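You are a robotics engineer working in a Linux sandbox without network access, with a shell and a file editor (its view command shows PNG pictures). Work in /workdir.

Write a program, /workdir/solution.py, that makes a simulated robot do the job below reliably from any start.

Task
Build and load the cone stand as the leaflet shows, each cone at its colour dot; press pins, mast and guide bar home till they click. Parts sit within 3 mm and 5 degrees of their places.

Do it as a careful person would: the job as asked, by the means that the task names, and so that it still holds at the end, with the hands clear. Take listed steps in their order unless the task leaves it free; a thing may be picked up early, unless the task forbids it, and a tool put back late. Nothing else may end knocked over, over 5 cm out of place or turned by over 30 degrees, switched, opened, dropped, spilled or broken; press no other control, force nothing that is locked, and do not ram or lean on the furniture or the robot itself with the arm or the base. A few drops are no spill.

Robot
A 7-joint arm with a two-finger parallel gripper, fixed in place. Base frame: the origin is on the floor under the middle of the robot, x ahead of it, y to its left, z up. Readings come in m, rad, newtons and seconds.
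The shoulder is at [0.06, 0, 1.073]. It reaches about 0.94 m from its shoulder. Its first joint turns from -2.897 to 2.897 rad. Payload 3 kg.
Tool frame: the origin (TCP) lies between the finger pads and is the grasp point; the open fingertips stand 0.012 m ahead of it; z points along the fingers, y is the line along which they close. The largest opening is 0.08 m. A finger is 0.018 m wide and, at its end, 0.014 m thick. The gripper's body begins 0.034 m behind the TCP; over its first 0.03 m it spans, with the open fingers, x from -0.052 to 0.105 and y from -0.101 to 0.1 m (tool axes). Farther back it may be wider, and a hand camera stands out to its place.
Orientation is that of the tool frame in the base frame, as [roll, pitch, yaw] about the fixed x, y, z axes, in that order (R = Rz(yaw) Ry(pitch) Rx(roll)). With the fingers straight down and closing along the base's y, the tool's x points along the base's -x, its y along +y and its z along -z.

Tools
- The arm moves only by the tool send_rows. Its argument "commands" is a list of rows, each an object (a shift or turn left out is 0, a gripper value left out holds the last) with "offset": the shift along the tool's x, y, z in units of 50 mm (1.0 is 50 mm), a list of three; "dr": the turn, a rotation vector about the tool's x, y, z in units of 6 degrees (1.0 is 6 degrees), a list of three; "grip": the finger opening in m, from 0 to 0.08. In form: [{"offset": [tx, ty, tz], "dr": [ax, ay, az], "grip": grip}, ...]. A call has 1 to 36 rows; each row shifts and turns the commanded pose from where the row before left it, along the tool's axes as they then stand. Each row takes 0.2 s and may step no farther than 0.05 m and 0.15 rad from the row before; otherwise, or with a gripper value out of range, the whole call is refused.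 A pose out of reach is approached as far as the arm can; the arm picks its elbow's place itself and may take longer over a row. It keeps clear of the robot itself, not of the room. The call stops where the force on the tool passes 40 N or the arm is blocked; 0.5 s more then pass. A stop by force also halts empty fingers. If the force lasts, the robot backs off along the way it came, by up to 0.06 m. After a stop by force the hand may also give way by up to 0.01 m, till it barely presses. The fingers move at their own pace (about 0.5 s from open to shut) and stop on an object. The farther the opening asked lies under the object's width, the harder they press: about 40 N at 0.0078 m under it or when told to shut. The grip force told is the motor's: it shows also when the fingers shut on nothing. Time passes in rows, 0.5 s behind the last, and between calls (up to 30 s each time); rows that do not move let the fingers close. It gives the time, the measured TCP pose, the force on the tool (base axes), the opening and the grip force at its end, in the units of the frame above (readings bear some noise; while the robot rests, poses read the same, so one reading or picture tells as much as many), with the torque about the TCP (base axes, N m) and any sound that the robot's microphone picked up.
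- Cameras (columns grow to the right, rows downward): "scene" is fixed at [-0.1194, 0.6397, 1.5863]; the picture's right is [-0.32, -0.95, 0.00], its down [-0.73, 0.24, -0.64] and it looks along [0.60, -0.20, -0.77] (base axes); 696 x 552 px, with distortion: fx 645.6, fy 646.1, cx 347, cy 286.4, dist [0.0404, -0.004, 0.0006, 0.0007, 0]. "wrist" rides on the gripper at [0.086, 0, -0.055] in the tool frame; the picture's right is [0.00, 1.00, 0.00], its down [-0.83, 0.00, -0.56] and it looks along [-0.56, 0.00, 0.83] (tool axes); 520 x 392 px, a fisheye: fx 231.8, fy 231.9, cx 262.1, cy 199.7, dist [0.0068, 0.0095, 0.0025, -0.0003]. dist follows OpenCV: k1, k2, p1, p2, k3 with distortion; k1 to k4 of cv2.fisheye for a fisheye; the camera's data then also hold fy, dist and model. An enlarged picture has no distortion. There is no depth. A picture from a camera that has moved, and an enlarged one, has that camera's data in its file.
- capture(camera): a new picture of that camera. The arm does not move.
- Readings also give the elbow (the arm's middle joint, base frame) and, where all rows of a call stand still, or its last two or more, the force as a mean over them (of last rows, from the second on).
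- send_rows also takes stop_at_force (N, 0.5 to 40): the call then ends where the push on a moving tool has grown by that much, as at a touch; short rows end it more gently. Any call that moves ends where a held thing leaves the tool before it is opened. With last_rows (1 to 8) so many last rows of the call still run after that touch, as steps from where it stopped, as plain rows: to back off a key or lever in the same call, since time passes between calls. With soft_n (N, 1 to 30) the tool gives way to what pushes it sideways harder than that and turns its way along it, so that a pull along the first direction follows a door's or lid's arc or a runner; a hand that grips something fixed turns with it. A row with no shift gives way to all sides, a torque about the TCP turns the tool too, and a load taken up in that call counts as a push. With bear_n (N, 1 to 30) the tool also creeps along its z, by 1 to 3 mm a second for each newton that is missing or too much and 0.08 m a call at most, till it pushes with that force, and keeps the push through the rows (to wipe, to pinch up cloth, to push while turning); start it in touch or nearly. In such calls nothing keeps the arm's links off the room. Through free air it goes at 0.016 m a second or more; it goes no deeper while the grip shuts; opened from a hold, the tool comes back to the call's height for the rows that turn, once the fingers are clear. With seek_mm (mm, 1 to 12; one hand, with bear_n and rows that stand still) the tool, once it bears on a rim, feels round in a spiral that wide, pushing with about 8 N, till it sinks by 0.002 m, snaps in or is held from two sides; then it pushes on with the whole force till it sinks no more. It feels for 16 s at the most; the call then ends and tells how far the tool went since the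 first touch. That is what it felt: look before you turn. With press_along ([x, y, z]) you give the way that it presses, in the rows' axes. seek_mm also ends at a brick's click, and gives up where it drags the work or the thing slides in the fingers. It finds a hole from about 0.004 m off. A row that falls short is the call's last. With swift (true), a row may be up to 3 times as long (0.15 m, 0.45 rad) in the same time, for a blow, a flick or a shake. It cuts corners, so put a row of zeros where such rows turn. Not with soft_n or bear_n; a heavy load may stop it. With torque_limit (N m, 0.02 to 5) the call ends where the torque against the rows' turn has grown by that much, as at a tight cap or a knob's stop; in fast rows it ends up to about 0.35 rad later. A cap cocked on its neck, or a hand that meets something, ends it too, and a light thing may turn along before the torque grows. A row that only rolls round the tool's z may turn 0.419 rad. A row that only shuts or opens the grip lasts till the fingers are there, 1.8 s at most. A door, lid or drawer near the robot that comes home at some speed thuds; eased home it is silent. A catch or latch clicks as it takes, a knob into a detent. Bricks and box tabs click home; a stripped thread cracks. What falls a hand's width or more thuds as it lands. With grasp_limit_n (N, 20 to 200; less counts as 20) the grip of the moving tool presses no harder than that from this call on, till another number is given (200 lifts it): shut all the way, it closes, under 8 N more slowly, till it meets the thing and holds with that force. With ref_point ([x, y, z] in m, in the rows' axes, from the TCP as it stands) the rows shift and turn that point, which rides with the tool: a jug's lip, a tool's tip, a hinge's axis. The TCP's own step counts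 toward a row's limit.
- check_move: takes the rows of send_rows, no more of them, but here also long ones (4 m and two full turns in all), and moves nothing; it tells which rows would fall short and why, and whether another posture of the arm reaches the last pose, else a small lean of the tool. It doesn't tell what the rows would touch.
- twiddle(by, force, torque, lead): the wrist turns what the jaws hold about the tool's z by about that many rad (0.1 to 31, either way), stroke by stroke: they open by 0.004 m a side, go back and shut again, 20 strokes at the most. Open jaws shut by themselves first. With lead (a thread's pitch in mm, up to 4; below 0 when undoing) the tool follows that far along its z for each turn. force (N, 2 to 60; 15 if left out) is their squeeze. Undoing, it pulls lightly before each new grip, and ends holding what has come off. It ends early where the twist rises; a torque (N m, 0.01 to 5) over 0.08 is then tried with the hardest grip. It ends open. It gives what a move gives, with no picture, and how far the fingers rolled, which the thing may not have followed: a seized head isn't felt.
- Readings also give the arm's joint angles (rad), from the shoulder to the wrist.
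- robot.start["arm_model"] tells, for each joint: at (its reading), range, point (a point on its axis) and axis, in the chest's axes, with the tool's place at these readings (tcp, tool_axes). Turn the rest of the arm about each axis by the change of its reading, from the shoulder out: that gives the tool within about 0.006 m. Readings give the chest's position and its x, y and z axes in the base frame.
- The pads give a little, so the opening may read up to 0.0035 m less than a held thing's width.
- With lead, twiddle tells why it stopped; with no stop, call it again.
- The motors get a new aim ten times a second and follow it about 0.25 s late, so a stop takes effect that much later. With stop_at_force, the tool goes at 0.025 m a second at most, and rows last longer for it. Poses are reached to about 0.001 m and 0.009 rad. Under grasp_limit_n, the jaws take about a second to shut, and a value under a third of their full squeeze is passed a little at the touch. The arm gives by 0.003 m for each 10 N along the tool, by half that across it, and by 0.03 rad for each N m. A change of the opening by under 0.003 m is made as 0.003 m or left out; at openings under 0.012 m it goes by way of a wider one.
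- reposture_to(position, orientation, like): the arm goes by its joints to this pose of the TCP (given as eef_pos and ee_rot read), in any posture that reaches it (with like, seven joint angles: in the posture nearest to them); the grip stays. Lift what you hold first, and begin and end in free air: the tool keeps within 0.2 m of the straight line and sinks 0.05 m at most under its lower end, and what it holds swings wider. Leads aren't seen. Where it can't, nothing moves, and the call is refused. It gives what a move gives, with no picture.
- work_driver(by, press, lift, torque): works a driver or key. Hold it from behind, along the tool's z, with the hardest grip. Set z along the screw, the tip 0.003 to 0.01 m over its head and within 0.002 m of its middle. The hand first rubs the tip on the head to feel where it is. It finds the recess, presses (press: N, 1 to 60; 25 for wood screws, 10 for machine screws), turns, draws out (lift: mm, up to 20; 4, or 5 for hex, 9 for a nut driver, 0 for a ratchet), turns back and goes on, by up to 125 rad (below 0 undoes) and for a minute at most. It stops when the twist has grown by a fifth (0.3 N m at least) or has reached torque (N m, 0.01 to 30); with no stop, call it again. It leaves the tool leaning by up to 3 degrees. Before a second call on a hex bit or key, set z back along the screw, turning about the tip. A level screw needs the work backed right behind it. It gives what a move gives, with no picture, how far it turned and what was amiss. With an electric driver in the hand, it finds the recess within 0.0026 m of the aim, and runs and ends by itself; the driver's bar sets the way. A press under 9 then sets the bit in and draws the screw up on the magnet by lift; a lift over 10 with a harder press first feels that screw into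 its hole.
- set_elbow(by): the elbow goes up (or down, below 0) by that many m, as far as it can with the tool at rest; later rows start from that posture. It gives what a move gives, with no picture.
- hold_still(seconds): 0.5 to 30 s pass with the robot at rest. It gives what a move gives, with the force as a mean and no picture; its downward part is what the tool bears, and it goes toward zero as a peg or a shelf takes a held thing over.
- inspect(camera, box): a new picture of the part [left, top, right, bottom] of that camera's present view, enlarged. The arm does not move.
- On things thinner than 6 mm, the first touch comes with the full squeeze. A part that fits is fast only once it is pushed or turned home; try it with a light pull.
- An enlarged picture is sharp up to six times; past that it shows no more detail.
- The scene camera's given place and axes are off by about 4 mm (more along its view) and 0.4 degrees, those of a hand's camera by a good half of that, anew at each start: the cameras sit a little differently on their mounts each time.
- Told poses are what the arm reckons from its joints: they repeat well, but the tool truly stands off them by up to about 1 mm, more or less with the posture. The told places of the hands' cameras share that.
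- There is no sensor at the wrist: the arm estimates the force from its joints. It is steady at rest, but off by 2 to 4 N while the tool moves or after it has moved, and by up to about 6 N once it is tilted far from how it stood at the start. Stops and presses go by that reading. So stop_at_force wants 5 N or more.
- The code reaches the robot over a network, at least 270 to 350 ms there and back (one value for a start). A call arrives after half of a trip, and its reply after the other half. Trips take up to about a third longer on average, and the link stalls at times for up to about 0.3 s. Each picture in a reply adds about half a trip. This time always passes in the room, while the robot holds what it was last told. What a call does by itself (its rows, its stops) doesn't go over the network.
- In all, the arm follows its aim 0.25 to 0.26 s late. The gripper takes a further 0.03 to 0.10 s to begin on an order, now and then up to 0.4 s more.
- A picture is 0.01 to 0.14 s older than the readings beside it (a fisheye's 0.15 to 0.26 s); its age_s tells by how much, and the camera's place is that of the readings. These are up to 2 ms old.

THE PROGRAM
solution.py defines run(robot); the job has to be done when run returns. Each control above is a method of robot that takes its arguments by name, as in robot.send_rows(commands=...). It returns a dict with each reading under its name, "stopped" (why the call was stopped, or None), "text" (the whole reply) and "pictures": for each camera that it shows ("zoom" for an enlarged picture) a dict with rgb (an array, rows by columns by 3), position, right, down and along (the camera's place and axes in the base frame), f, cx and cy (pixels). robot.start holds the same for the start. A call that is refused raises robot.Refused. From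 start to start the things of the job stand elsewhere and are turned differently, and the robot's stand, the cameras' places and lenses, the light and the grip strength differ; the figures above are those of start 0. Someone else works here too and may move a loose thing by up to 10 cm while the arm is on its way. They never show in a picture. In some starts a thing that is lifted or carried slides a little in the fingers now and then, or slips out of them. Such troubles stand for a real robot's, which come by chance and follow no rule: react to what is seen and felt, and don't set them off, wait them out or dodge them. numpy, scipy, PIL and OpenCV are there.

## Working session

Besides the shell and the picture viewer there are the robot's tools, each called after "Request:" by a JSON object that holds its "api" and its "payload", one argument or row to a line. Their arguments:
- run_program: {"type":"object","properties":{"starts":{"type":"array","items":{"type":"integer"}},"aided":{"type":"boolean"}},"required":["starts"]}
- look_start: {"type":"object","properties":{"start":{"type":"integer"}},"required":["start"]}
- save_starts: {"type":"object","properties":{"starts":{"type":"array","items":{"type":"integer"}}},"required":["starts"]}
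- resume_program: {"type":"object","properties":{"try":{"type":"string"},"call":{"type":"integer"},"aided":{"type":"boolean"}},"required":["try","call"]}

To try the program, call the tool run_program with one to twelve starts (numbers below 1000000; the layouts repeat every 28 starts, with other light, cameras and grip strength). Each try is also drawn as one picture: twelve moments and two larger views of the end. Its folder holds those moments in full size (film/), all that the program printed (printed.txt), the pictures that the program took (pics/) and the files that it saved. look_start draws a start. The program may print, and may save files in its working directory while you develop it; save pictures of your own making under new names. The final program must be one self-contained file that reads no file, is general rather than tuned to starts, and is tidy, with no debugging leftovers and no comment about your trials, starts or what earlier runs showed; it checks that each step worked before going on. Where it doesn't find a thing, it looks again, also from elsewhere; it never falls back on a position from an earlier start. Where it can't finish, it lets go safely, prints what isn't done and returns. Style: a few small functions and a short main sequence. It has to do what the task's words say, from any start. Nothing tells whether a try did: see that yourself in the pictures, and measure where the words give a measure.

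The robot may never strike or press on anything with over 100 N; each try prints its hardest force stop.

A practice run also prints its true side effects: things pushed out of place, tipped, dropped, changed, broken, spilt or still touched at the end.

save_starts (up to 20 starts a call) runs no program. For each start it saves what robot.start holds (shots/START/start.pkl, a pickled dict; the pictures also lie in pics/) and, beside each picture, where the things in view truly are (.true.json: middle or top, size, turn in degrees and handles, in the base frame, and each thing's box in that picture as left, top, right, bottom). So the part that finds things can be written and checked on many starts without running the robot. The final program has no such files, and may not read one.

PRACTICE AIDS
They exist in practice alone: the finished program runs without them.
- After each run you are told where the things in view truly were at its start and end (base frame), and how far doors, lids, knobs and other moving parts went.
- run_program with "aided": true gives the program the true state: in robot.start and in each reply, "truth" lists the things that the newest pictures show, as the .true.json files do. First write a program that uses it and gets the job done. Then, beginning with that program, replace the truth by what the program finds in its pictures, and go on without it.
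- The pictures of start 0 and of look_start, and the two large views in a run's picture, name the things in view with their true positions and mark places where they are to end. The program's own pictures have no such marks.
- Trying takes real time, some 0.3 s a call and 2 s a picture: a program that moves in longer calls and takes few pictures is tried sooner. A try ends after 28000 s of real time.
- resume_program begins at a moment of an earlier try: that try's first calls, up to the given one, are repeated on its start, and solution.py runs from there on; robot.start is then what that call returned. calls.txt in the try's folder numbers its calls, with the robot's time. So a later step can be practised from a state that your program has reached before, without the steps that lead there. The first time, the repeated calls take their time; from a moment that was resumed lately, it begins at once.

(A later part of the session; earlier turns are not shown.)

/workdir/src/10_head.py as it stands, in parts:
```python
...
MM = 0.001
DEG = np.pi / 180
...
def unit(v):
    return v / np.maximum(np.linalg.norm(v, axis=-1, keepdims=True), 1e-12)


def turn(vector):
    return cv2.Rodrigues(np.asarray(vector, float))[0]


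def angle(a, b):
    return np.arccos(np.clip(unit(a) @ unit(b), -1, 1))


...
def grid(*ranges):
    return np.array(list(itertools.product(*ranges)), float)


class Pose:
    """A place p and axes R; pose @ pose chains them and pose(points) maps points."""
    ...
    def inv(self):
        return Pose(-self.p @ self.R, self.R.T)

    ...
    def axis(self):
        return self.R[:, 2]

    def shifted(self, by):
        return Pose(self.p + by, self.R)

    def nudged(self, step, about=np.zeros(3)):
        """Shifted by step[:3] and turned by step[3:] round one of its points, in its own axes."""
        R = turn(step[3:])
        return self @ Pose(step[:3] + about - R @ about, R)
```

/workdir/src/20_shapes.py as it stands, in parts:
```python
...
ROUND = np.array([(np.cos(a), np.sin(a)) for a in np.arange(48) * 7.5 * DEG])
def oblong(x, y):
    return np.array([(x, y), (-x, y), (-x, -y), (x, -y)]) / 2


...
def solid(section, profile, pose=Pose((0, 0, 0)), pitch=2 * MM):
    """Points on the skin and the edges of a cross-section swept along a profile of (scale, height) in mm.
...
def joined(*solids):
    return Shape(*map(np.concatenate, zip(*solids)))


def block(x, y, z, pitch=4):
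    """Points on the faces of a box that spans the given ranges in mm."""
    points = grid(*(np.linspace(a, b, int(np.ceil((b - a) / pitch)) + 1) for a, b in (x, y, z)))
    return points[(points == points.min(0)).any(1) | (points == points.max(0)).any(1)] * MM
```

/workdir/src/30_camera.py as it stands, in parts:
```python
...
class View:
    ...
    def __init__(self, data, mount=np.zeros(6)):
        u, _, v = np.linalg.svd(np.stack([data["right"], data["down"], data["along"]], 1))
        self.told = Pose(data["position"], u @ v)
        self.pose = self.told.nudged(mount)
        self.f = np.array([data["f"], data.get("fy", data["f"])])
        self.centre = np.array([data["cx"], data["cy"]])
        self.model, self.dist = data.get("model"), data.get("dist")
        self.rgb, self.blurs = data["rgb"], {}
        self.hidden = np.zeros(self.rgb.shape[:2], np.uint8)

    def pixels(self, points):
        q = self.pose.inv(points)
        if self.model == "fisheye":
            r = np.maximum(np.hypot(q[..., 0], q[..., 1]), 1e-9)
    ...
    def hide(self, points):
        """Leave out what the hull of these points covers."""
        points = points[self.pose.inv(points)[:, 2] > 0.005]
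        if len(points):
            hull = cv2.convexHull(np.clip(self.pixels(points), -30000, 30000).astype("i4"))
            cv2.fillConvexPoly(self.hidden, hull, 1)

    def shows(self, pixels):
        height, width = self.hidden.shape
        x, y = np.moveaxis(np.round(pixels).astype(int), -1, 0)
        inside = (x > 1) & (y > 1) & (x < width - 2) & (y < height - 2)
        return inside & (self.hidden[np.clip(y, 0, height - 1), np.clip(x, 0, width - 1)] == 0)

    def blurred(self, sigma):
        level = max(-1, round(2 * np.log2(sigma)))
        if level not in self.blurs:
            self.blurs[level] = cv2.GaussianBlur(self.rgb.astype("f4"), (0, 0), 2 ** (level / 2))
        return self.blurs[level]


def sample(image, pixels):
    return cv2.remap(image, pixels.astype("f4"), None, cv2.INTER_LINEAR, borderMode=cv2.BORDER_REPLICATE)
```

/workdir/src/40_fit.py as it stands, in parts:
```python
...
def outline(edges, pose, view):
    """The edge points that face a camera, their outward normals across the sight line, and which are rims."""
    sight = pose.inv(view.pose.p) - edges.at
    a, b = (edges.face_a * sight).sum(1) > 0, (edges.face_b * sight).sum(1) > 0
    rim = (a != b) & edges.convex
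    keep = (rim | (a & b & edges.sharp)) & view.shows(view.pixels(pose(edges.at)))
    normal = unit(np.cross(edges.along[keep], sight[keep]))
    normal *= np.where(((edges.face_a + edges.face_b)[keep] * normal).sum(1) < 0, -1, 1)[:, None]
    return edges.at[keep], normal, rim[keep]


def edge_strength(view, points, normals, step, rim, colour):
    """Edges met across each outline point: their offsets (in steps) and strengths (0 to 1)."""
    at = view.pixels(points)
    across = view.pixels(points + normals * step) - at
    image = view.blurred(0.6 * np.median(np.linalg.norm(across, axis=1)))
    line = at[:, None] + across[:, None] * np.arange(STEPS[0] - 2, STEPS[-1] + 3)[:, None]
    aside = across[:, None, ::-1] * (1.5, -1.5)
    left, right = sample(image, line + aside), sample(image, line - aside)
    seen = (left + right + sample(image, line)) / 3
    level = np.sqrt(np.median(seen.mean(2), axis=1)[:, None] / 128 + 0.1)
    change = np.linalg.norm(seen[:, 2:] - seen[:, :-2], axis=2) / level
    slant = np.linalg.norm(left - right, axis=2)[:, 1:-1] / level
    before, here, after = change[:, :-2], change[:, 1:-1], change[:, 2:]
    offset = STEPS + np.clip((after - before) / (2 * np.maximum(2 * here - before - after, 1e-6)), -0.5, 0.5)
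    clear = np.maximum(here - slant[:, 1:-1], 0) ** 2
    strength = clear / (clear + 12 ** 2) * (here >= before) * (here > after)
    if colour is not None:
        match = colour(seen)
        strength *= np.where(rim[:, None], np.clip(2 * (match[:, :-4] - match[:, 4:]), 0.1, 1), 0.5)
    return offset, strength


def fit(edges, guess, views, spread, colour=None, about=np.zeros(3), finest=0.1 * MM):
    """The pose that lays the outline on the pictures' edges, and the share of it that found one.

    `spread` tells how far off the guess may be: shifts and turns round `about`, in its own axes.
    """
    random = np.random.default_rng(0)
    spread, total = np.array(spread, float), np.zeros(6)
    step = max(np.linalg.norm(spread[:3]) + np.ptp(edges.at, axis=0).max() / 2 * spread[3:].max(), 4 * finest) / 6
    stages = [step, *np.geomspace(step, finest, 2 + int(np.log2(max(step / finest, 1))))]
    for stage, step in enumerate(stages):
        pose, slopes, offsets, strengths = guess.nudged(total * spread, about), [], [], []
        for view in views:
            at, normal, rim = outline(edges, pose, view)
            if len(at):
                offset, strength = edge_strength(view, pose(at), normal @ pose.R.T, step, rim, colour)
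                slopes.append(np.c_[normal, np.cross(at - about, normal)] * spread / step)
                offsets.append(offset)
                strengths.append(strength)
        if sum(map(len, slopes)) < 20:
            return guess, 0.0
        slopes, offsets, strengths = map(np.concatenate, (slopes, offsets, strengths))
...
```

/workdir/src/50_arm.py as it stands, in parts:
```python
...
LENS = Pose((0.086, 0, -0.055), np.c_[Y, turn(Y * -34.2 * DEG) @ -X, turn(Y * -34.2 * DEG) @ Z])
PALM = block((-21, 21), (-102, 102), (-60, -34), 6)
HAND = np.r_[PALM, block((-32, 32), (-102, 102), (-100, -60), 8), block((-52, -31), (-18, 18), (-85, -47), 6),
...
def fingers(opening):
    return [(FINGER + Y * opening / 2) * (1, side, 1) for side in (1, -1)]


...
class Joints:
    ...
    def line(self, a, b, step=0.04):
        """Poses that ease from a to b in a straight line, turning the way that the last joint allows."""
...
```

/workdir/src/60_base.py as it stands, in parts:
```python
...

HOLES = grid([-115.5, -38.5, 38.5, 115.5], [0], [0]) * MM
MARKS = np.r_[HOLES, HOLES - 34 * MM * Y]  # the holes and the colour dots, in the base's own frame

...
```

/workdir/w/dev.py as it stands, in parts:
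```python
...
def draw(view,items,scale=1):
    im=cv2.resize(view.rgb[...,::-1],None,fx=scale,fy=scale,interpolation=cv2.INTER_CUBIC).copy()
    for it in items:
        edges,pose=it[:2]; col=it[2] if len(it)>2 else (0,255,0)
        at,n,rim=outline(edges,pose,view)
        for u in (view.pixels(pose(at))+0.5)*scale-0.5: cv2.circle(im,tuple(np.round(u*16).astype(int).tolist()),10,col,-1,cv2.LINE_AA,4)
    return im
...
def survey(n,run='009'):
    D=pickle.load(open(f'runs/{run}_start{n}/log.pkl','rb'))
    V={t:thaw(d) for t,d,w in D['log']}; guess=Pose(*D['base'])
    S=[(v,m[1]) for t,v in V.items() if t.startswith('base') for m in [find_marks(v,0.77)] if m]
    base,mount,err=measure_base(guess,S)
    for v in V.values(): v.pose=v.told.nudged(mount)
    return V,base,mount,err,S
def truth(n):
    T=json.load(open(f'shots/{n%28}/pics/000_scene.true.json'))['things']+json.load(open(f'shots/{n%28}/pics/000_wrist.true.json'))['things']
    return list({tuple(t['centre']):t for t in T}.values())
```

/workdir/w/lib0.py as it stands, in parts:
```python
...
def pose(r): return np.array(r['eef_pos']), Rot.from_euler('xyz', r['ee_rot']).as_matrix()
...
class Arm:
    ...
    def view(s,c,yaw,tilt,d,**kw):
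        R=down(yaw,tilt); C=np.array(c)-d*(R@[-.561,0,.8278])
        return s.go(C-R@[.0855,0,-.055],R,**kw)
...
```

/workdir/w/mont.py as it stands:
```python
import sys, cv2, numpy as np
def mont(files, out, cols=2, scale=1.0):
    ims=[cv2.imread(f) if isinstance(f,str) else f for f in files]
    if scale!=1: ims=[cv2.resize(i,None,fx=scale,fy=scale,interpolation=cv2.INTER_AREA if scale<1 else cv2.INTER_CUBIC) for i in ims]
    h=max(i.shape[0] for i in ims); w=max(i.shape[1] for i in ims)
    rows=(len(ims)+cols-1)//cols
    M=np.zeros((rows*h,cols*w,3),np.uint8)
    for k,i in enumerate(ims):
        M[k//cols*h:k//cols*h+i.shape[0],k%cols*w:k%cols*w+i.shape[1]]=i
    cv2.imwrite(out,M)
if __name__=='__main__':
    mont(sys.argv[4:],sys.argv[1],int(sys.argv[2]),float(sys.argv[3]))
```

```bash
cd /workdir && sed -i 's/HOLES = grid(\[-115.5, -38.5, 38.5, 115.5\]/HOLES = grid([-117, -39, 39, 117]/; s/HOLES - 34 \* MM \* Y/HOLES - 34.5 * MM * Y/' src/60_base.py
cat > w/t9.py <<'E'
exec(open('w/dev.py').read())
C={}
for n in (28,29,30,31,33,36,37,40,41):
    V,base,mount,err,S=survey(n); T=truth(n)
    for t,v in V.items():
        if t[:4]!='fish': continue
        im=v.blurred(1)
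        def col(P):
            px=v.pixels(P); ok=v.shows(px)&(np.linalg.norm(px-v.centre,axis=1)<240)&(px[:,1]<270)
            return np.median(sample(im,px[ok][None])[0],axis=0) if ok.any() else None
        wood=col(base(grid(np.arange(-380,380,20),np.arange(-140,160,20),[-22])*MM))
        def add(k,c):
            if c is not None: C.setdefault(k,[]).append(np.log((c+8)/(wood+8)))
        C.setdefault('woodraw',[]).append(np.log(wood))
        add('white',col(base(grid(np.arange(-140,140,20),[-15,15],[0])*MM)))
        add('table',col(base(grid(np.arange(-380,380,20),[-175],[-32])*MM)))
        for i in range(4): add(f'dot{i}',col(base(MARKS[4+i:5+i])))
        cones=[]
        for th in T:
            p=np.array(th['centre'])
            if 'pad' in th['name']: add('pad',col(p+np.c_[ROUND*0.017,np.full(48,.004)]))
            if 'holder' in th['name']: add('holder',col(p+np.c_[ROUND*0.008,np.full(48,.0)]))
            if 'cone' in th['name'] and 'holder' not in th['name']:
                c=col(p+np.c_[ROUND*0.008,np.full(48,.0)])
                if c is not None:
                    r,g,b=c; add('purple' if b>g*1.3 and r>g*1.3 else 'teal' if g>r*1.3 else 'red' if r>g*2 else 'yellow',c)
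for k,c in C.items():
    c=np.array(c); f=np.c_[c[:,0]-c[:,1],c[:,2]-c[:,1],c.mean(1)]
    print(k,len(c),np.percentile(f,[2,50,98],axis=0).T.round(2).tolist())
mont([V[f'fish{i}'].rgb[...,::-1] for i in range(6)],'w/a.png',3,1.2)
E
python w/t9.py
```

```text
woodraw 54 [[0.09, 0.14, 0.24], [-0.35, -0.3, -0.2], [4.98, 5.17, 5.32]]
white 54 [[-0.15, -0.11, -0.09], [0.16, 0.19, 0.23], [0.19, 0.26, 0.33]]
table 54 [[-0.24, -0.21, -0.16], [0.08, 0.1, 0.12], [-0.1, -0.01, 0.11]]
dot0 54 [[-0.01, 0.14, 0.57], [0.23, 0.39, 0.72], [-0.71, -0.16, 0.04]]
dot1 54 [[-0.12, -0.05, -0.01], [-0.35, -0.16, 0.01], [-0.04, 0.08, 0.16]]
dot2 54 [[-0.55, -0.35, -0.2], [0.18, 0.2, 0.23], [-0.2, -0.04, 0.11]]
dot3 54 [[0.0, 0.28, 0.71], [0.16, 0.2, 0.24], [-0.52, -0.17, 0.12]]
holder 181 [[-0.11, -0.03, 0.03], [0.03, 0.11, 0.2], [-1.9, -1.56, -1.03]]
purple 30 [[0.52, 0.65, 0.79], [0.65, 0.79, 0.95], [-1.09, -0.89, -0.48]]
yellow 38 [[-0.11, 0.11, 0.17], [-1.03, -0.93, 0.25], [-1.31, -0.64, -0.23]]
pad 149 [[-0.14, -0.11, -0.08], [0.21, 0.24, 0.27], [-0.29, -0.24, -0.16]]
teal 42 [[-0.99, -0.87, -0.51], [0.11, 0.17, 0.21], [-1.03, -0.76, -0.04]]
red 26 [[0.83, 1.0, 1.08], [0.01, 0.14, 0.2], [-1.37, -1.11, -0.88]]
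```

View /workdir/w/a.png

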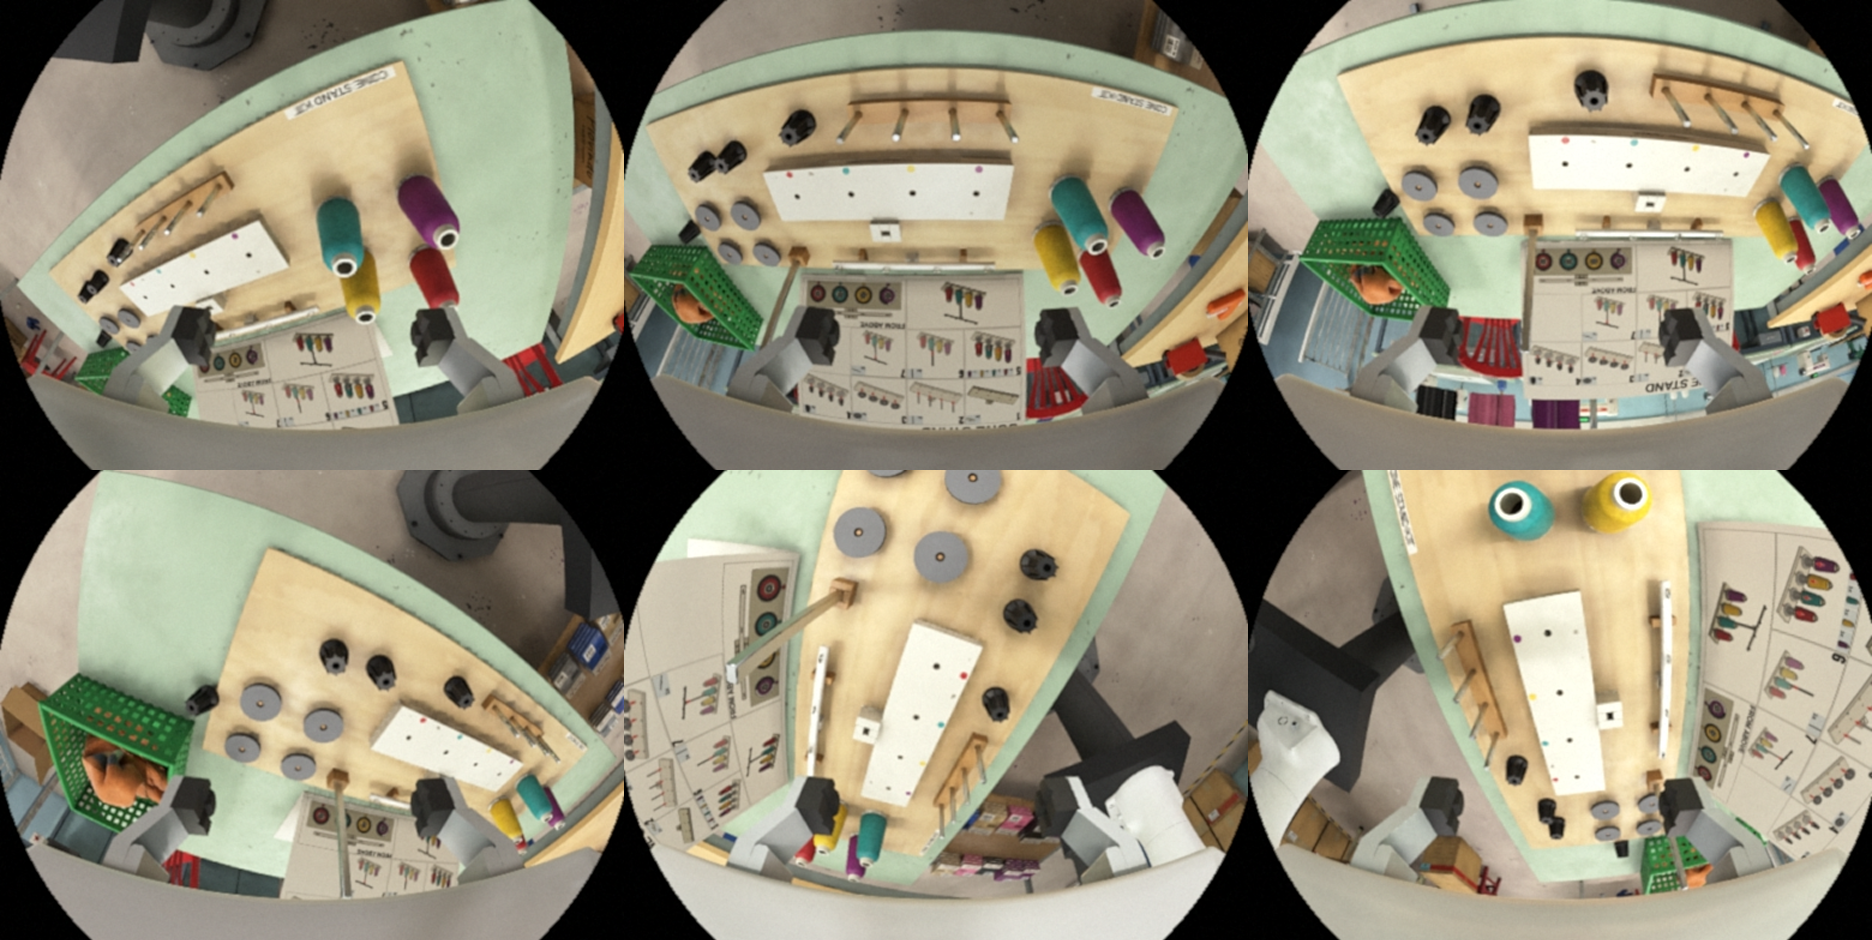

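```bash
cd /workdir && cat > w/t10.py <<'E'
exec(open('w/dev.py').read())
from scipy.optimize import minimize
for n in (28,29,30,31,33,36,37,40,41):
    V,base,mount,err,S=survey(n)
    vs=[V[f'fish{i}'] for i in range(6)]
    for v in vs:
        for b in [PALM,*fingers(0.08)]: v.hide((v.told@LENS.inv)(b))
        v.hidden[335:]=1
    G=grid(np.arange(-100,100,4),np.arange(10,160,4))*MM
    def sc(x,s):
        L=base@Pose((0,x[0]*MM,-0.032),turn(Z*x[1]*DEG)@turn(X*x[2]*DEG)); P=L(np.c_[G,0*G[:,0]])
        A=[];M=[]
        for v in vs:
            px=v.pixels(P); a=(sample(v.blurred(s),px[None])[0]-sample(v.blurred(4*s),px[None])[0]).mean(1); A.append(a); M.append(v.shows(px))
        t=0
        for i,j in itertools.combinations(range(6),2):
            m=M[i]&M[j]
            if m.sum()>100: t+=m.mean()*np.corrcoef(A[i][m],A[j][m])[0,1]
        return -t
    c=sorted((sc(x,2.8),tuple(x)) for x in grid(np.arange(170,330,12),np.arange(-20,21,6),[45,55,65]))
    r=min((minimize(sc,x[1],args=(1.4,),method='Nelder-Mead',options=dict(xatol=.3,fatol=.01,initial_simplex=np.array(x[1])+np.r_[[[0,0,0]],np.eye(3)*4])) for x in c[:3]),key=lambda r:r.fun)
    print(n,r.x.round(1),round(r.fun,2))
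ims=[z['rgb'][...,::-1] for f in ('runs/007_start12','runs/007_start1') for t,z,r in pickle.load(open(f+'/log.pkl','rb')) if t=='barmid'][:4]
ims+=[z['rgb'][...,::-1] for t,z,r in pickle.load(open('runs/006_start0/log.pkl','rb')) if t=='holder'][:4]
mont(ims,'w/a.png',4,0.9)
E
python w/t10.py
```

```text
28 [246.9  -4.   59.6] -4.96
29 [215.5   1.4  58.9] -6.56
30 [231.5   6.6  59.2] -5.5
31 [207.3   0.3  59.5] -6.36
33 [232.6  -1.5  59. ] -4.96
36 [230.7  -6.2  53.4] -4.05
37 [218.8  -6.   59.2] -5.3
40 [241.8  11.   59.3] -6.11
41 [190.2   0.8  59.1] -6.74
```

View /workdir/w/a.png

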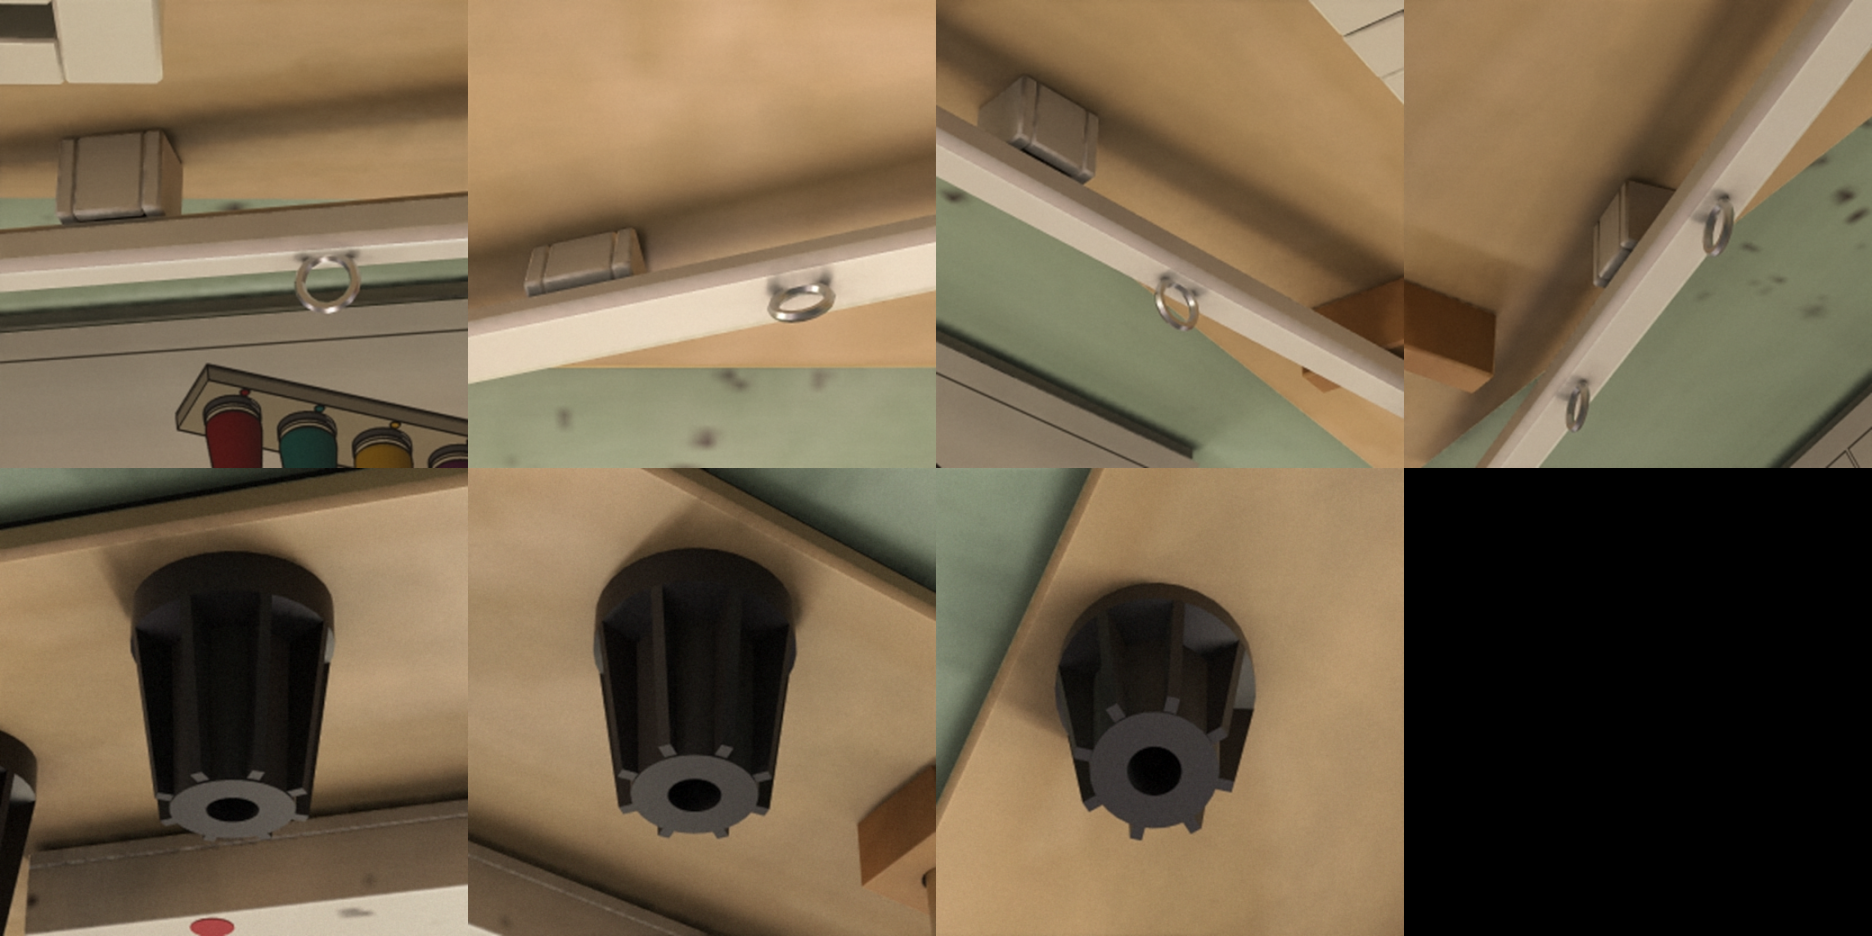

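```bash
cd /workdir && python - <<'E'
import re
s=open('src/30_camera.py').read()
s=s.replace('''        self.hidden = np.zeros(self.rgb.shape[:2], np.uint8)
''','''        self.hidden = np.zeros(self.rgb.shape[:2], np.uint8)
        if self.model == "fisheye":
            rows, columns = np.indices(self.hidden.shape)
            self.hidden[np.hypot(columns - data["cx"], rows - data["cy"]) > 1.08 * data["f"]] = 1
''')
s=s.replace('''def sample(image, pixels):
    return cv2.remap(image, pixels.astype("f4"), None, cv2.INTER_LINEAR, borderMode=cv2.BORDER_REPLICATE)
''','''def sample(image, pixels):
    """The image's values at a table of pixels."""
    return cv2.remap(image, pixels.astype("f4"), None, cv2.INTER_LINEAR, borderMode=cv2.BORDER_REPLICATE)
''')
open('src/30_camera.py','w').write(s)
s=open('src/40_fit.py').read()
s=s.replace('''    if colour is not None:
        match = colour(seen)
        strength *= np.where(rim[:, None], np.clip(2 * (match[:, :-4] - match[:, 4:]), 0.1, 1), 0.5)
''','').replace(', step, rim, colour)',', step)').replace('spread, colour=None, about','spread, about').replace('return edges.at[keep], normal, rim[keep]','return edges.at[keep], normal').replace('at, normal, rim = outline','at, normal = outline').replace(', their outward normals across the sight line, and which are rims.',', and their outward normals across the sight line.')
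s=s.replace('edges.','shape.').replace('(edges,','(shape,').replace("pictures' shape.","pictures' edges.")
open('src/40_fit.py','w').write(s)
s=open('w/dev.py').read()
s=s.replace('at,n,rim=outline','at,n=outline').replace("    for v in V.values(): v.pose=v.told.nudged(mount)\n","""    for v in V.values():
        v.pose=v.told.nudged(mount)
        if v.model=='fisheye':
            r,c=np.indices(v.hidden.shape); v.hidden[np.hypot(c-v.centre[0],r-v.centre[1])>1.08*v.f[0]]=1
        for b in [PALM,*fingers(0.08)]: v.hide((v.told@LENS.inv)(b))
""")
open('w/dev.py','w').write(s)
s=open('src/50_arm.py').read()
s=s.replace('PALM = block((-21, 21), (-102, 102), (-60, -34), 6)','PALM = block((-21, 21), (-102, 102), (-100, -34), 6)')
open('src/50_arm.py','w').write(s)
E
cat > src/25_kit.py <<'E'
# ---------------------------------------------------------------- the kit

# A part's own frame has its origin under its foot and z along its axis.  The base's frame has its origin in
# the middle of its top, x along the row of holes and y toward the mast.
BOARD, TABLE = -22 * MM, -32 * MM
HOLES = grid([-117, -39, 39, 117], [0], [0]) * MM
DOTS = HOLES - 34.5 * MM * Y
SOCKET = np.array([0, 57.3, 0]) * MM
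FIXTURES = np.r_[block((-392, 392), (-152, 172), (-23, -22), 2), block((-156, 156), (-41, 41), (-1, 0), 2),
                 block((-20, 20), (41, 74), (9, 10), 2), block((-152, 32), (-112, -90), (-10, -9), 2),
                 block((152, 178), (116, 142), (3, 4), 2),
                 *(block((x - 6, x + 6), (121, 145), (-5, -4), 2) for x in (-107, 47)),
                 *(block((x - 4, x + 4), (y - 4, y + 4), (-8, -7), 2) for x, y in grid((234, 326), (38, 128)))]

PIN_SHAPE = solid(ROUND, [(0, 0), (2.4, 0), (4, 2.4), (4, 82.6), (2.4, 85), (0, 85)])
PAD_SHAPE = solid(ROUND, [(4.5, 1), (5.2, 0), (27.6, 0), (27.6, 8), (5.2, 8), (4.5, 7)])
HOLDER_SHAPE = joined(solid(ROUND, [(4.3, 1), (4.3, 0), (17.5, 0), (17.5, 8.3), (11.8, 40), (11.7, 41)]),
                      solid(ROUND, [(10.3, 39), (10.3, 40), (4.3, 40), (4.3, 39)]))
CONE_SHAPE = solid(ROUND, [(0, 0), (26.2, 0), (26.2, 6), (27.2, 16.7), (21, 91), (12.4, 101), (11.3, 110),
                           (8.2, 110), (8.2, 100)])
MAST_SHAPE = solid(oblong(12, 8), [(0, 0), (0.85, 0), (1, 1), (1, 209), (0.85, 210), (0, 210)])
BAR_SHAPE = joined(solid(oblong(256, 12), [(0, 17), (1, 17), (1, 26), (0, 26)]),
                   solid(oblong(20, 16), [(0, 0), (1, 0), (1, 16.5), (0, 16.5)]))

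# Colours: log red over green, log blue over green and log brightness, each against the board's wood, and tolerances.
COLOURS = {"wood": ((0, 0, -0.1), (0.1, 0.13, 0.6)), "table": ((-0.21, 0.08, -0.2), (0.09, 0.12, 0.7)),
           "white": ((-0.11, 0.19, 0.2), (0.08, 0.09, 0.22)), "grey": ((-0.11, 0.25, -0.3), (0.08, 0.08, 0.25)),
           "black": ((-0.03, 0.12, -1.8), (0.22, 0.22, 0.9)), "green": ((-1.0, -0.3, -1.2), (0.55, 0.3, 0.9)),
           "purple": ((0.65, 0.8, -0.85), (0.35, 0.38, 0.8)), "yellow": ((0.12, -0.95, -0.6), (0.2, 0.5, 0.8)),
           "teal": ((-0.87, 0.17, -0.75), (0.42, 0.2, 0.8)), "red": ((1.0, 0.14, -1.1), (0.45, 0.22, 0.8))}


E
cat > w/t11.py <<'E'
exec(open('w/dev.py').read())
def tints(view,base):
    logs=np.log(view.blurred(0.7)+8)
    px=view.pixels(base(grid(np.arange(-380,380,10),np.arange(-140,160,10),[-22])*MM))
    logs-=np.median(sample(logs,px[view.shows(px)][None])[0],axis=0)
    return logs@np.array([[1,-1,0],[0,-1,1],[1/3,1/3,1/3]],'f4').T
def like(t,c):
    m,s=np.array(COLOURS[c],'f4'); return np.exp(-0.7*(((t-m)/s)**4).sum(-1))
PAL={'wood':(120,180,220),'table':(180,220,180),'white':(255,255,255),'grey':(160,130,130),'black':(60,0,0),'green':(0,160,0),'purple':(160,0,160),'yellow':(0,220,255),'teal':(200,200,0),'red':(0,0,255)}
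ims=[]
for n,i in ((28,0),(29,3),(30,2),(31,4),(33,3),(36,1),(37,5),(40,0),(41,3)):
    V,base,mount,err,S=survey(n); v=V[f'fish{i}']; t=tints(v,base)
    L=np.stack([like(t,c) for c in PAL]); im=np.array(list(PAL.values()),'u1')[L.argmax(0)]; im[L.max(0)<0.4]=(90,90,200); im[v.hidden>0]=0
    ims.append(im[:340])
    if n in(28,41): ims.append(draw(V['base1' if n==28 else 'reg32'],[],1)); 
    if n in (28,41):
        v=V['base1' if n==28 else 'reg32']; im=ims[-1]
        F=FIXTURES[FIXTURES[:,2]>-0.02]
        for u in v.pixels(base(F[::3])): cv2.circle(im,tuple(np.round(u).astype(int).tolist()),0,(255,0,0))
        ims[-1]=im[100:440]
mont(ims,'w/a.png',4,0.9)
E
python w/t11.py
```

```text
(no output)
```

View /workdir/w/a.png

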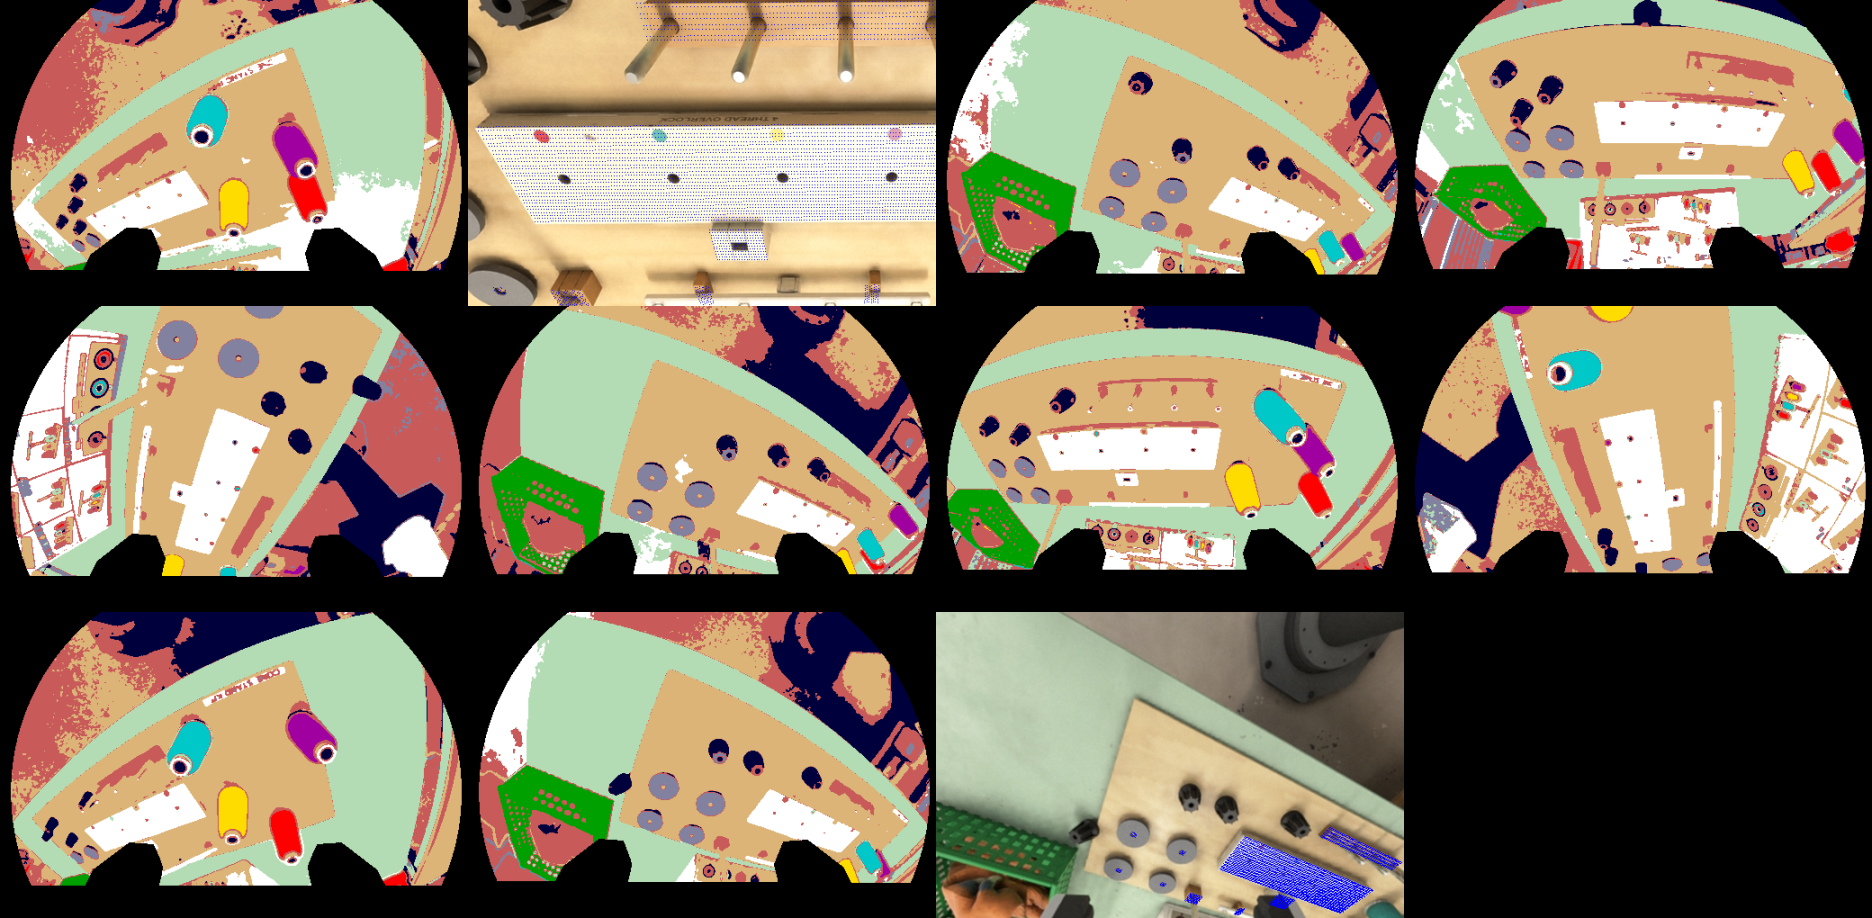

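```bash
cd /workdir && cat >> src/25_kit.py <<'E'
Kind = namedtuple("Kind", "name shape size colour grip width squeeze openings sides rolls entry seat drop clicks")
PIN = Kind("pin", PIN_SHAPE, (8, 85), None, 75, 8, 0, (40, 22), 24, (0,), 0, -16, 0, True)
PAD = Kind("felt pad", PAD_SHAPE, (55, 8), "grey", 9, 55, 49, (80, 68), 24, (0,), 69, 0, 45, False)
HOLDER = Kind("holder", HOLDER_SHAPE, (31, 40), "black", 28, 31, 0, (60, 46), 24, (0, 10, -10, 20, -20), 69, 8, 35, False)
CONE = Kind("cone", CONE_SHAPE, (50, 110), None, 83, 44, 0, (76, 62), 24, (0,), 69, 8, 3, False)
MAST = Kind("mast", MAST_SHAPE, (10, 210), None, 198, 10, 0, (40, 26), 4, (0,), 10, -16, 0, True)
BAR = Kind("guide bar", BAR_SHAPE, (16, 26), "white", 18, 16, 0, (44, 30), 2, (0, 10, -10, 20, -20), 194, 180, 0, True)
CONES = [CONE._replace(name=colour + " cone", colour=colour) for colour in ("purple", "yellow", "teal", "red")]


E
cat > src/70_survey.py <<'E'
# ---------------------------------------------------------------- finding things on the table

def tints(view, base):
    """A picture's colours in the terms of COLOURS."""
    logs = np.log(view.blurred(0.7) + 8)
    board = view.pixels(base(grid(np.arange(-0.38, 0.38, 0.01), np.arange(-0.14, 0.16, 0.01), [BOARD])))
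    logs -= np.median(sample(logs, board[None])[0, view.shows(board)], axis=0)
    return logs @ np.array([[1, -1, 0], [0, -1, 1], [1 / 3, 1 / 3, 1 / 3]], "f4").T


def likeness(tint, colour):
    middle, tolerance = np.array(COLOURS[colour], "f4")
    return np.exp(-0.7 * np.square(np.square((tint - middle) / tolerance)).sum(-1))


class Volume:
    """The space over the table, and what colour each cell of it has in pictures from several sides."""
    CELL, CORNER, SIZE = 5 * MM, np.array([-0.56, -0.26, TABLE]), (240, 140, 30)

    def __init__(self, base, views):
        self.base, self.layers = base, []
        self.cells = self.CORNER + self.CELL * np.moveaxis(np.indices(self.SIZE), 0, -1)
        points = base(self.cells.reshape(self.SIZE[0], -1, 3)).astype("f4")
        for view in views:
            pixels = view.pixels(points).astype("f4")
            weight = view.shows(pixels) * 0.3 / np.linalg.norm(points - view.pose.p, axis=-1)
            self.layers.append((tints(view, base), pixels, weight.astype("f4")))

    def like(self, colour):
        votes = sum(sample(likeness(tint, colour), pixels) * weight for tint, pixels, weight in self.layers)
        return (votes / (0.3 + sum(weight for _, _, weight in self.layers))).reshape(self.SIZE)

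    def search(self, kind, rests):
        """Poses, best first, in which a part fills a patch of its colour."""
        shape = kind.shape
        some = np.random.default_rng(0).choice(len(shape.at), 80)
        at, outward = shape.at[some], unit(shape.face_a + shape.face_b)[some]
        like = np.pad(np.moveaxis(self.like(kind.colour), 2, 0), ((0, 0), (30, 30), (30, 30)))

        def mean_at(points):
            index = np.round((points - Z * TABLE) / self.CELL).astype(int) + (30, 30, 0)
            return sum(like[np.clip(k, 0, len(like) - 1), i:i + self.SIZE[0], j:j + self.SIZE[1]]
                       for i, j, k in index) / len(index)

        worth = np.array([mean_at(rest(at - 3 * MM * outward)) - mean_at(rest(at + 10 * MM * outward))
                          for rest in rests])
        best = worth.max(0)
        peaks = np.argwhere((best == ndimage.maximum_filter(best, 9)) & (best > 0.1))
        return [(best[i, j],self.base @ rests[worth[:, i, j].argmax()].shifted(self.cells[i, j, 0] * (1, 1, 0)))
                for i, j in sorted(peaks, key=lambda peak: -best[tuple(peak)])]

    def furniture(self):
        """Points on top of the basket and of the leaflet, which leans back from where the table's green ends."""
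        basket = self.cells[ndimage.binary_opening(self.like("green") > 0.45, np.ones((2, 2, 2)))]
        bare = np.max([sample(likeness(tint, "table") + likeness(tint, "wood") * 0, pixels) * (weight > 0)
                       for tint, pixels, weight in self.layers], 0).reshape(self.SIZE)[..., 0]
        return basket, bare


def resting(kind, levels, lying=False):
    """The ways in which a part may rest at the given levels, with its middle over the origin."""
    width, length = np.array(kind.size) * MM
    yaws = [turn(Z * a) for a in np.arange(0, 360, 15 if lying else 7.5) * DEG]
    if lying:
        return [Pose(Z * (z + width / 2), R @ turn(X * np.pi / 2)) @ Pose(-Z * length / 2) for z in levels for R in yaws]
    return [Pose(Z * z, R) for z in levels for R in yaws[:24 if kind.sides == 2 else 1]]


E
cat > w/t12.py <<'E'
exec(open('w/dev.py').read())
ims=[]
for n in (28,29,30,31,33,36,37,40,41):
    V,base,mount,err,S=survey(n); vs=[V[f'fish{i}'] for i in range(6)]; T=truth(n); TP=np.array([t['centre'] for t in T])
    t0=time.time(); vol=Volume(base,vs); t1=time.time(); print(n)
    for kind,cnt in [(PAD,4),(HOLDER,4),*[(c,1) for c in CONES],(BAR,1)]:
        R=resting(kind,[BOARD+7*MM,BOARD,TABLE,0] if kind is PAD else [BOARD,TABLE])+(resting(kind,[BOARD,TABLE],True) if kind not in(PAD,BAR) else [])
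        out=''
        for w,p in vol.search(kind,R)[:cnt+1]:
            mid=Z*kind.size[1]*MM/2
            q,f=fit(kind.shape,p,vs,[.004,.004,.004,.1,.1,.1 if kind is BAR else 1e-6],about=mid,finest=0.4*MM)
            d=np.linalg.norm(TP-q(mid),axis=1).min()*1e3
            out+=f' [{w:.2f} q{f:.2f} d{d:.0f} t{angle(p.axis,Z)/DEG:.0f}/{angle(q.axis,Z)/DEG:.0f}]'
            if kind is BAR: out+=str((base.inv(q.p)*1e3).round())
        print('  ',kind.name[:6],out)
    b,bare=vol.furniture(); H=np.zeros(Volume.SIZE[:2]); idx=np.round((b-Volume.CORNER)/Volume.CELL).astype(int); np.maximum.at(H,(idx[:,0],idx[:,1]),idx[:,2])
    ims.append(np.dstack([bare*255,bare*128+H*4,H*8]).clip(0,255).astype('u1').transpose(1,0,2)[::-1].copy())
    print('  time',round(t1-t0,1),round(time.time()-t1,1),'basket top',H.max()*5)
mont(ims,'w/a.png',3,2.5)
E
python w/t12.py
```

```text
28
   felt p  [0.45 q0.34 d2 t0/1] [0.38 q0.36 d3 t0/1] [0.38 q0.36 d3 t0/1] [0.33 q0.34 d3 t0/1] [0.17 q0.10 d185 t0/2]
   holder  [0.43 q0.50 d2 t0/0] [0.42 q0.52 d3 t0/0] [0.41 q0.47 d2 t0/0] [0.41 q0.52 d3 t0/0] [0.16 q0.04 d313 t90/89]
   purple  [0.32 q0.12 d43 t90/97]
   yellow  [0.37 q0.32 d3 t0/1]
   teal c  [0.37 q0.47 d2 t0/0]
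   red co  [0.27 q0.11 d36 t90/93]
   guide   [0.38 q0.07 d324 t0/20][-546.  311.  -22.] [0.29 q0.01 d401 t0/5][-507.  432.  -19.]
  time 0.9 3.2 basket top 145.0
29
   felt p  [0.48 q0.34 d2 t0/1] [0.46 q0.35 d2 t0/1] [0.41 q0.39 d2 t0/1] [0.32 q0.30 d1 t0/1] [0.15 q0.10 d211 t0/4]
   holder  [0.46 q0.55 d1 t0/1] [0.44 q0.52 d1 t0/0] [0.42 q0.51 d2 t0/0] [0.40 q0.51 d2 t0/1] [0.14 q0.03 d202 t90/86]
   purple  [0.35 q0.10 d29 t90/92]
   yellow  [0.31 q0.35 d1 t0/0] [0.11 q0.05 d46 t90/93]
   teal c  [0.41 q0.44 d1 t0/0]
   red co  [0.24 q0.35 d2 t0/1]
   guide   [0.35 q0.05 d360 t0/14][ 41. 428. -40.] [0.33 q0.05 d384 t0/6][-80. 425. -39.]
  time 0.7 3.1 basket top 145.0
30
   felt p  [0.49 q0.34 d3 t0/1] [0.47 q0.35 d3 t0/1] [0.40 q0.36 d3 t0/1] [0.34 q0.31 d3 t0/1] [0.21 q0.11 d146 t0/4]
   holder  [0.46 q0.52 d2 t0/0] [0.46 q0.25 d4 t0/8] [0.45 q0.47 d3 t0/1] [0.44 q0.55 d2 t0/0] [0.24 q0.06 d125 t90/89]
   purple  [0.34 q0.12 d39 t90/100]
   yellow  [0.36 q0.36 d3 t0/1] [0.10 q0.05 d95 t90/94]
   teal c  [0.37 q0.51 d3 t0/0]
   red co  [0.36 q0.12 d32 t90/94]
   guide   [0.32 q0.28 d238 t0/12][-30. 140. -22.] [0.32 q0.02 d359 t0/2][-200.  431.  -35.]
  time 0.7 3.1 basket top 145.0
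31
   felt p  [0.49 q0.33 d3 t0/1] [0.48 q0.33 d2 t0/1] [0.40 q0.34 d3 t0/1] [0.35 q0.30 d3 t0/1] [0.20 q0.04 d168 t0/3]
   holder  [0.49 q0.47 d2 t0/21] [0.45 q0.50 d2 t0/0] [0.44 q0.51 d2 t0/0] [0.43 q0.44 d2 t0/0] [0.29 q0.07 d147 t0/5]
   purple  [0.32 q0.44 d2 t0/0] [0.10 q0.06 d138 t90/90]
   yellow  [0.42 q0.33 d3 t0/1] [0.18 q0.04 d54 t90/88]
   teal c  [0.38 q0.46 d2 t0/0]
   red co  [0.26 q0.11 d30 t90/94] [0.11 q0.06 d169 t90/87]
   guide   [0.36 q0.29 d237 t0/7][-28. 139. -25.] [0.33 q0.05 d338 t0/4][ 79. 431. -41.]
  time 0.7 3.4 basket top 145.0
33
   felt p  [0.48 q0.33 d2 t0/1] [0.46 q0.35 d2 t0/1] [0.41 q0.37 d2 t0/1] [0.33 q0.35 d2 t0/1] [0.18 q0.09 d134 t0/1]
   holder  [0.44 q0.51 d2 t0/0] [0.44 q0.50 d2 t0/1] [0.40 q0.49 d2 t0/1] [0.29 q0.09 d159 t90/89] [0.28 q0.13 d6 t90/86]
   purple  [0.35 q0.56 d2 t0/0]
   yellow  [0.35 q0.43 d1 t0/1] [0.18 q0.06 d54 t90/84]
   teal c  [0.35 q0.47 d2 t0/0]
   red co  [0.23 q0.37 d1 t0/0]
   guide   [0.32 q0.28 d196 t0/13][-29. 140. -21.] [0.30 q0.12 d388 t0/27][-567.  313.  -22.]
  time 0.7 3.4 basket top 145.0
36
   felt p  [0.48 q0.38 d2 t0/1] [0.48 q0.38 d2 t0/1] [0.43 q0.37 d2 t0/1] [0.35 q0.38 d3 t0/1] [0.22 q0.11 d199 t0/4]
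   holder  [0.46 q0.41 d2 t90/99] [0.46 q0.48 d2 t0/1] [0.44 q0.51 d1 t0/0] [0.40 q0.51 d2 t0/1] [0.20 q0.11 d200 t90/86]
   purple  [0.24 q0.41 d1 t0/0] [0.13 q0.07 d91 t90/81]
   yellow  [0.33 q0.39 d2 t0/1] [0.17 q0.06 d58 t90/90]
   teal c  [0.32 q0.52 d1 t0/0]
   red co  [0.36 q0.14 d35 t90/102] [0.11 q0.06 d152 t90/89]
   guide   [0.34 q0.31 d201 t0/4][-30. 137. -24.] [0.29 q0.05 d352 t0/2][ 39. 421. -31.]
  time 0.8 3.5 basket top 145.0
37
   felt p  [0.49 q0.33 d2 t0/1] [0.49 q0.34 d3 t0/1] [0.42 q0.35 d1 t0/1] [0.34 q0.29 d1 t0/1] [0.20 q0.10 d120 t0/10]
   holder  [0.48 q0.50 d2 t0/1] [0.46 q0.50 d2 t0/0] [0.46 q0.50 d1 t0/0] [0.45 q0.24 d7 t90/80] [0.24 q0.09 d103 t90/90]
   purple  [0.34 q0.54 d1 t0/0] [0.10 q0.03 d148 t90/89]
   yellow  [0.27 q0.28 d1 t0/0] [0.10 q0.04 d96 t90/85]
   teal c  [0.36 q0.49 d1 t0/0] [0.19 q0.09 d44 t90/80]
   red co  [0.32 q0.12 d29 t90/95] [0.12 q0.06 d128 t90/100]
   guide   [0.35 q0.30 d241 t0/6][-29. 138. -23.] [0.30 q0.04 d386 t0/13][-16. 418. -31.]
  time 0.8 3.6 basket top 145.0
40
   felt p  [0.49 q0.27 d2 t0/1] [0.48 q0.29 d1 t0/1] [0.42 q0.28 d2 t0/1] [0.34 q0.23 d1 t0/1] [0.20 q0.10 d175 t0/6]
   holder  [0.45 q0.46 d2 t0/1] [0.45 q0.46 d1 t0/0] [0.45 q0.43 d2 t0/1] [0.44 q0.46 d1 t0/1] [0.28 q0.09 d164 t90/92]
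   purple  [0.29 q0.41 d1 t0/0] [0.11 q0.05 d120 t90/86]
   yellow  [0.43 q0.34 d1 t0/0]
   teal c  [0.36 q0.45 d1 t0/0]
   red co  [0.26 q0.34 d2 t0/0] [0.13 q0.05 d135 t90/83]
   guide   [0.31 q0.25 d245 t0/8][ -9. 157. -24.] [0.30 q0.03 d323 t0/8][-217.  430.  -19.]
  time 0.8 3.6 basket top 145.0
41
   felt p  [0.48 q0.28 d3 t0/1] [0.46 q0.29 d3 t0/1] [0.44 q0.28 d3 t0/1] [0.36 q0.24 d3 t0/1] [0.20 q0.09 d236 t0/3]
   holder  [0.50 q0.15 d3 t90/86] [0.47 q0.45 d2 t0/0] [0.43 q0.48 d2 t0/0] [0.43 q0.42 d2 t0/1] [0.23 q0.10 d228 t90/90]
   purple  [0.29 q0.33 d1 t0/1]
   yellow  [0.30 q0.31 d3 t0/1] [0.10 q0.06 d51 t90/89]
   teal c  [0.37 q0.36 d1 t0/0] [0.11 q0.03 d44 t90/86]
   red co  [0.24 q0.11 d31 t90/95] [0.10 q0.05 d152 t90/88]
   guide   [0.37 q0.32 d224 t0/5][-30. 137. -24.] [0.26 q0.01 d340 t0/4][ 68. 425. -36.]
  time 0.8 3.4 basket top 145.0
```

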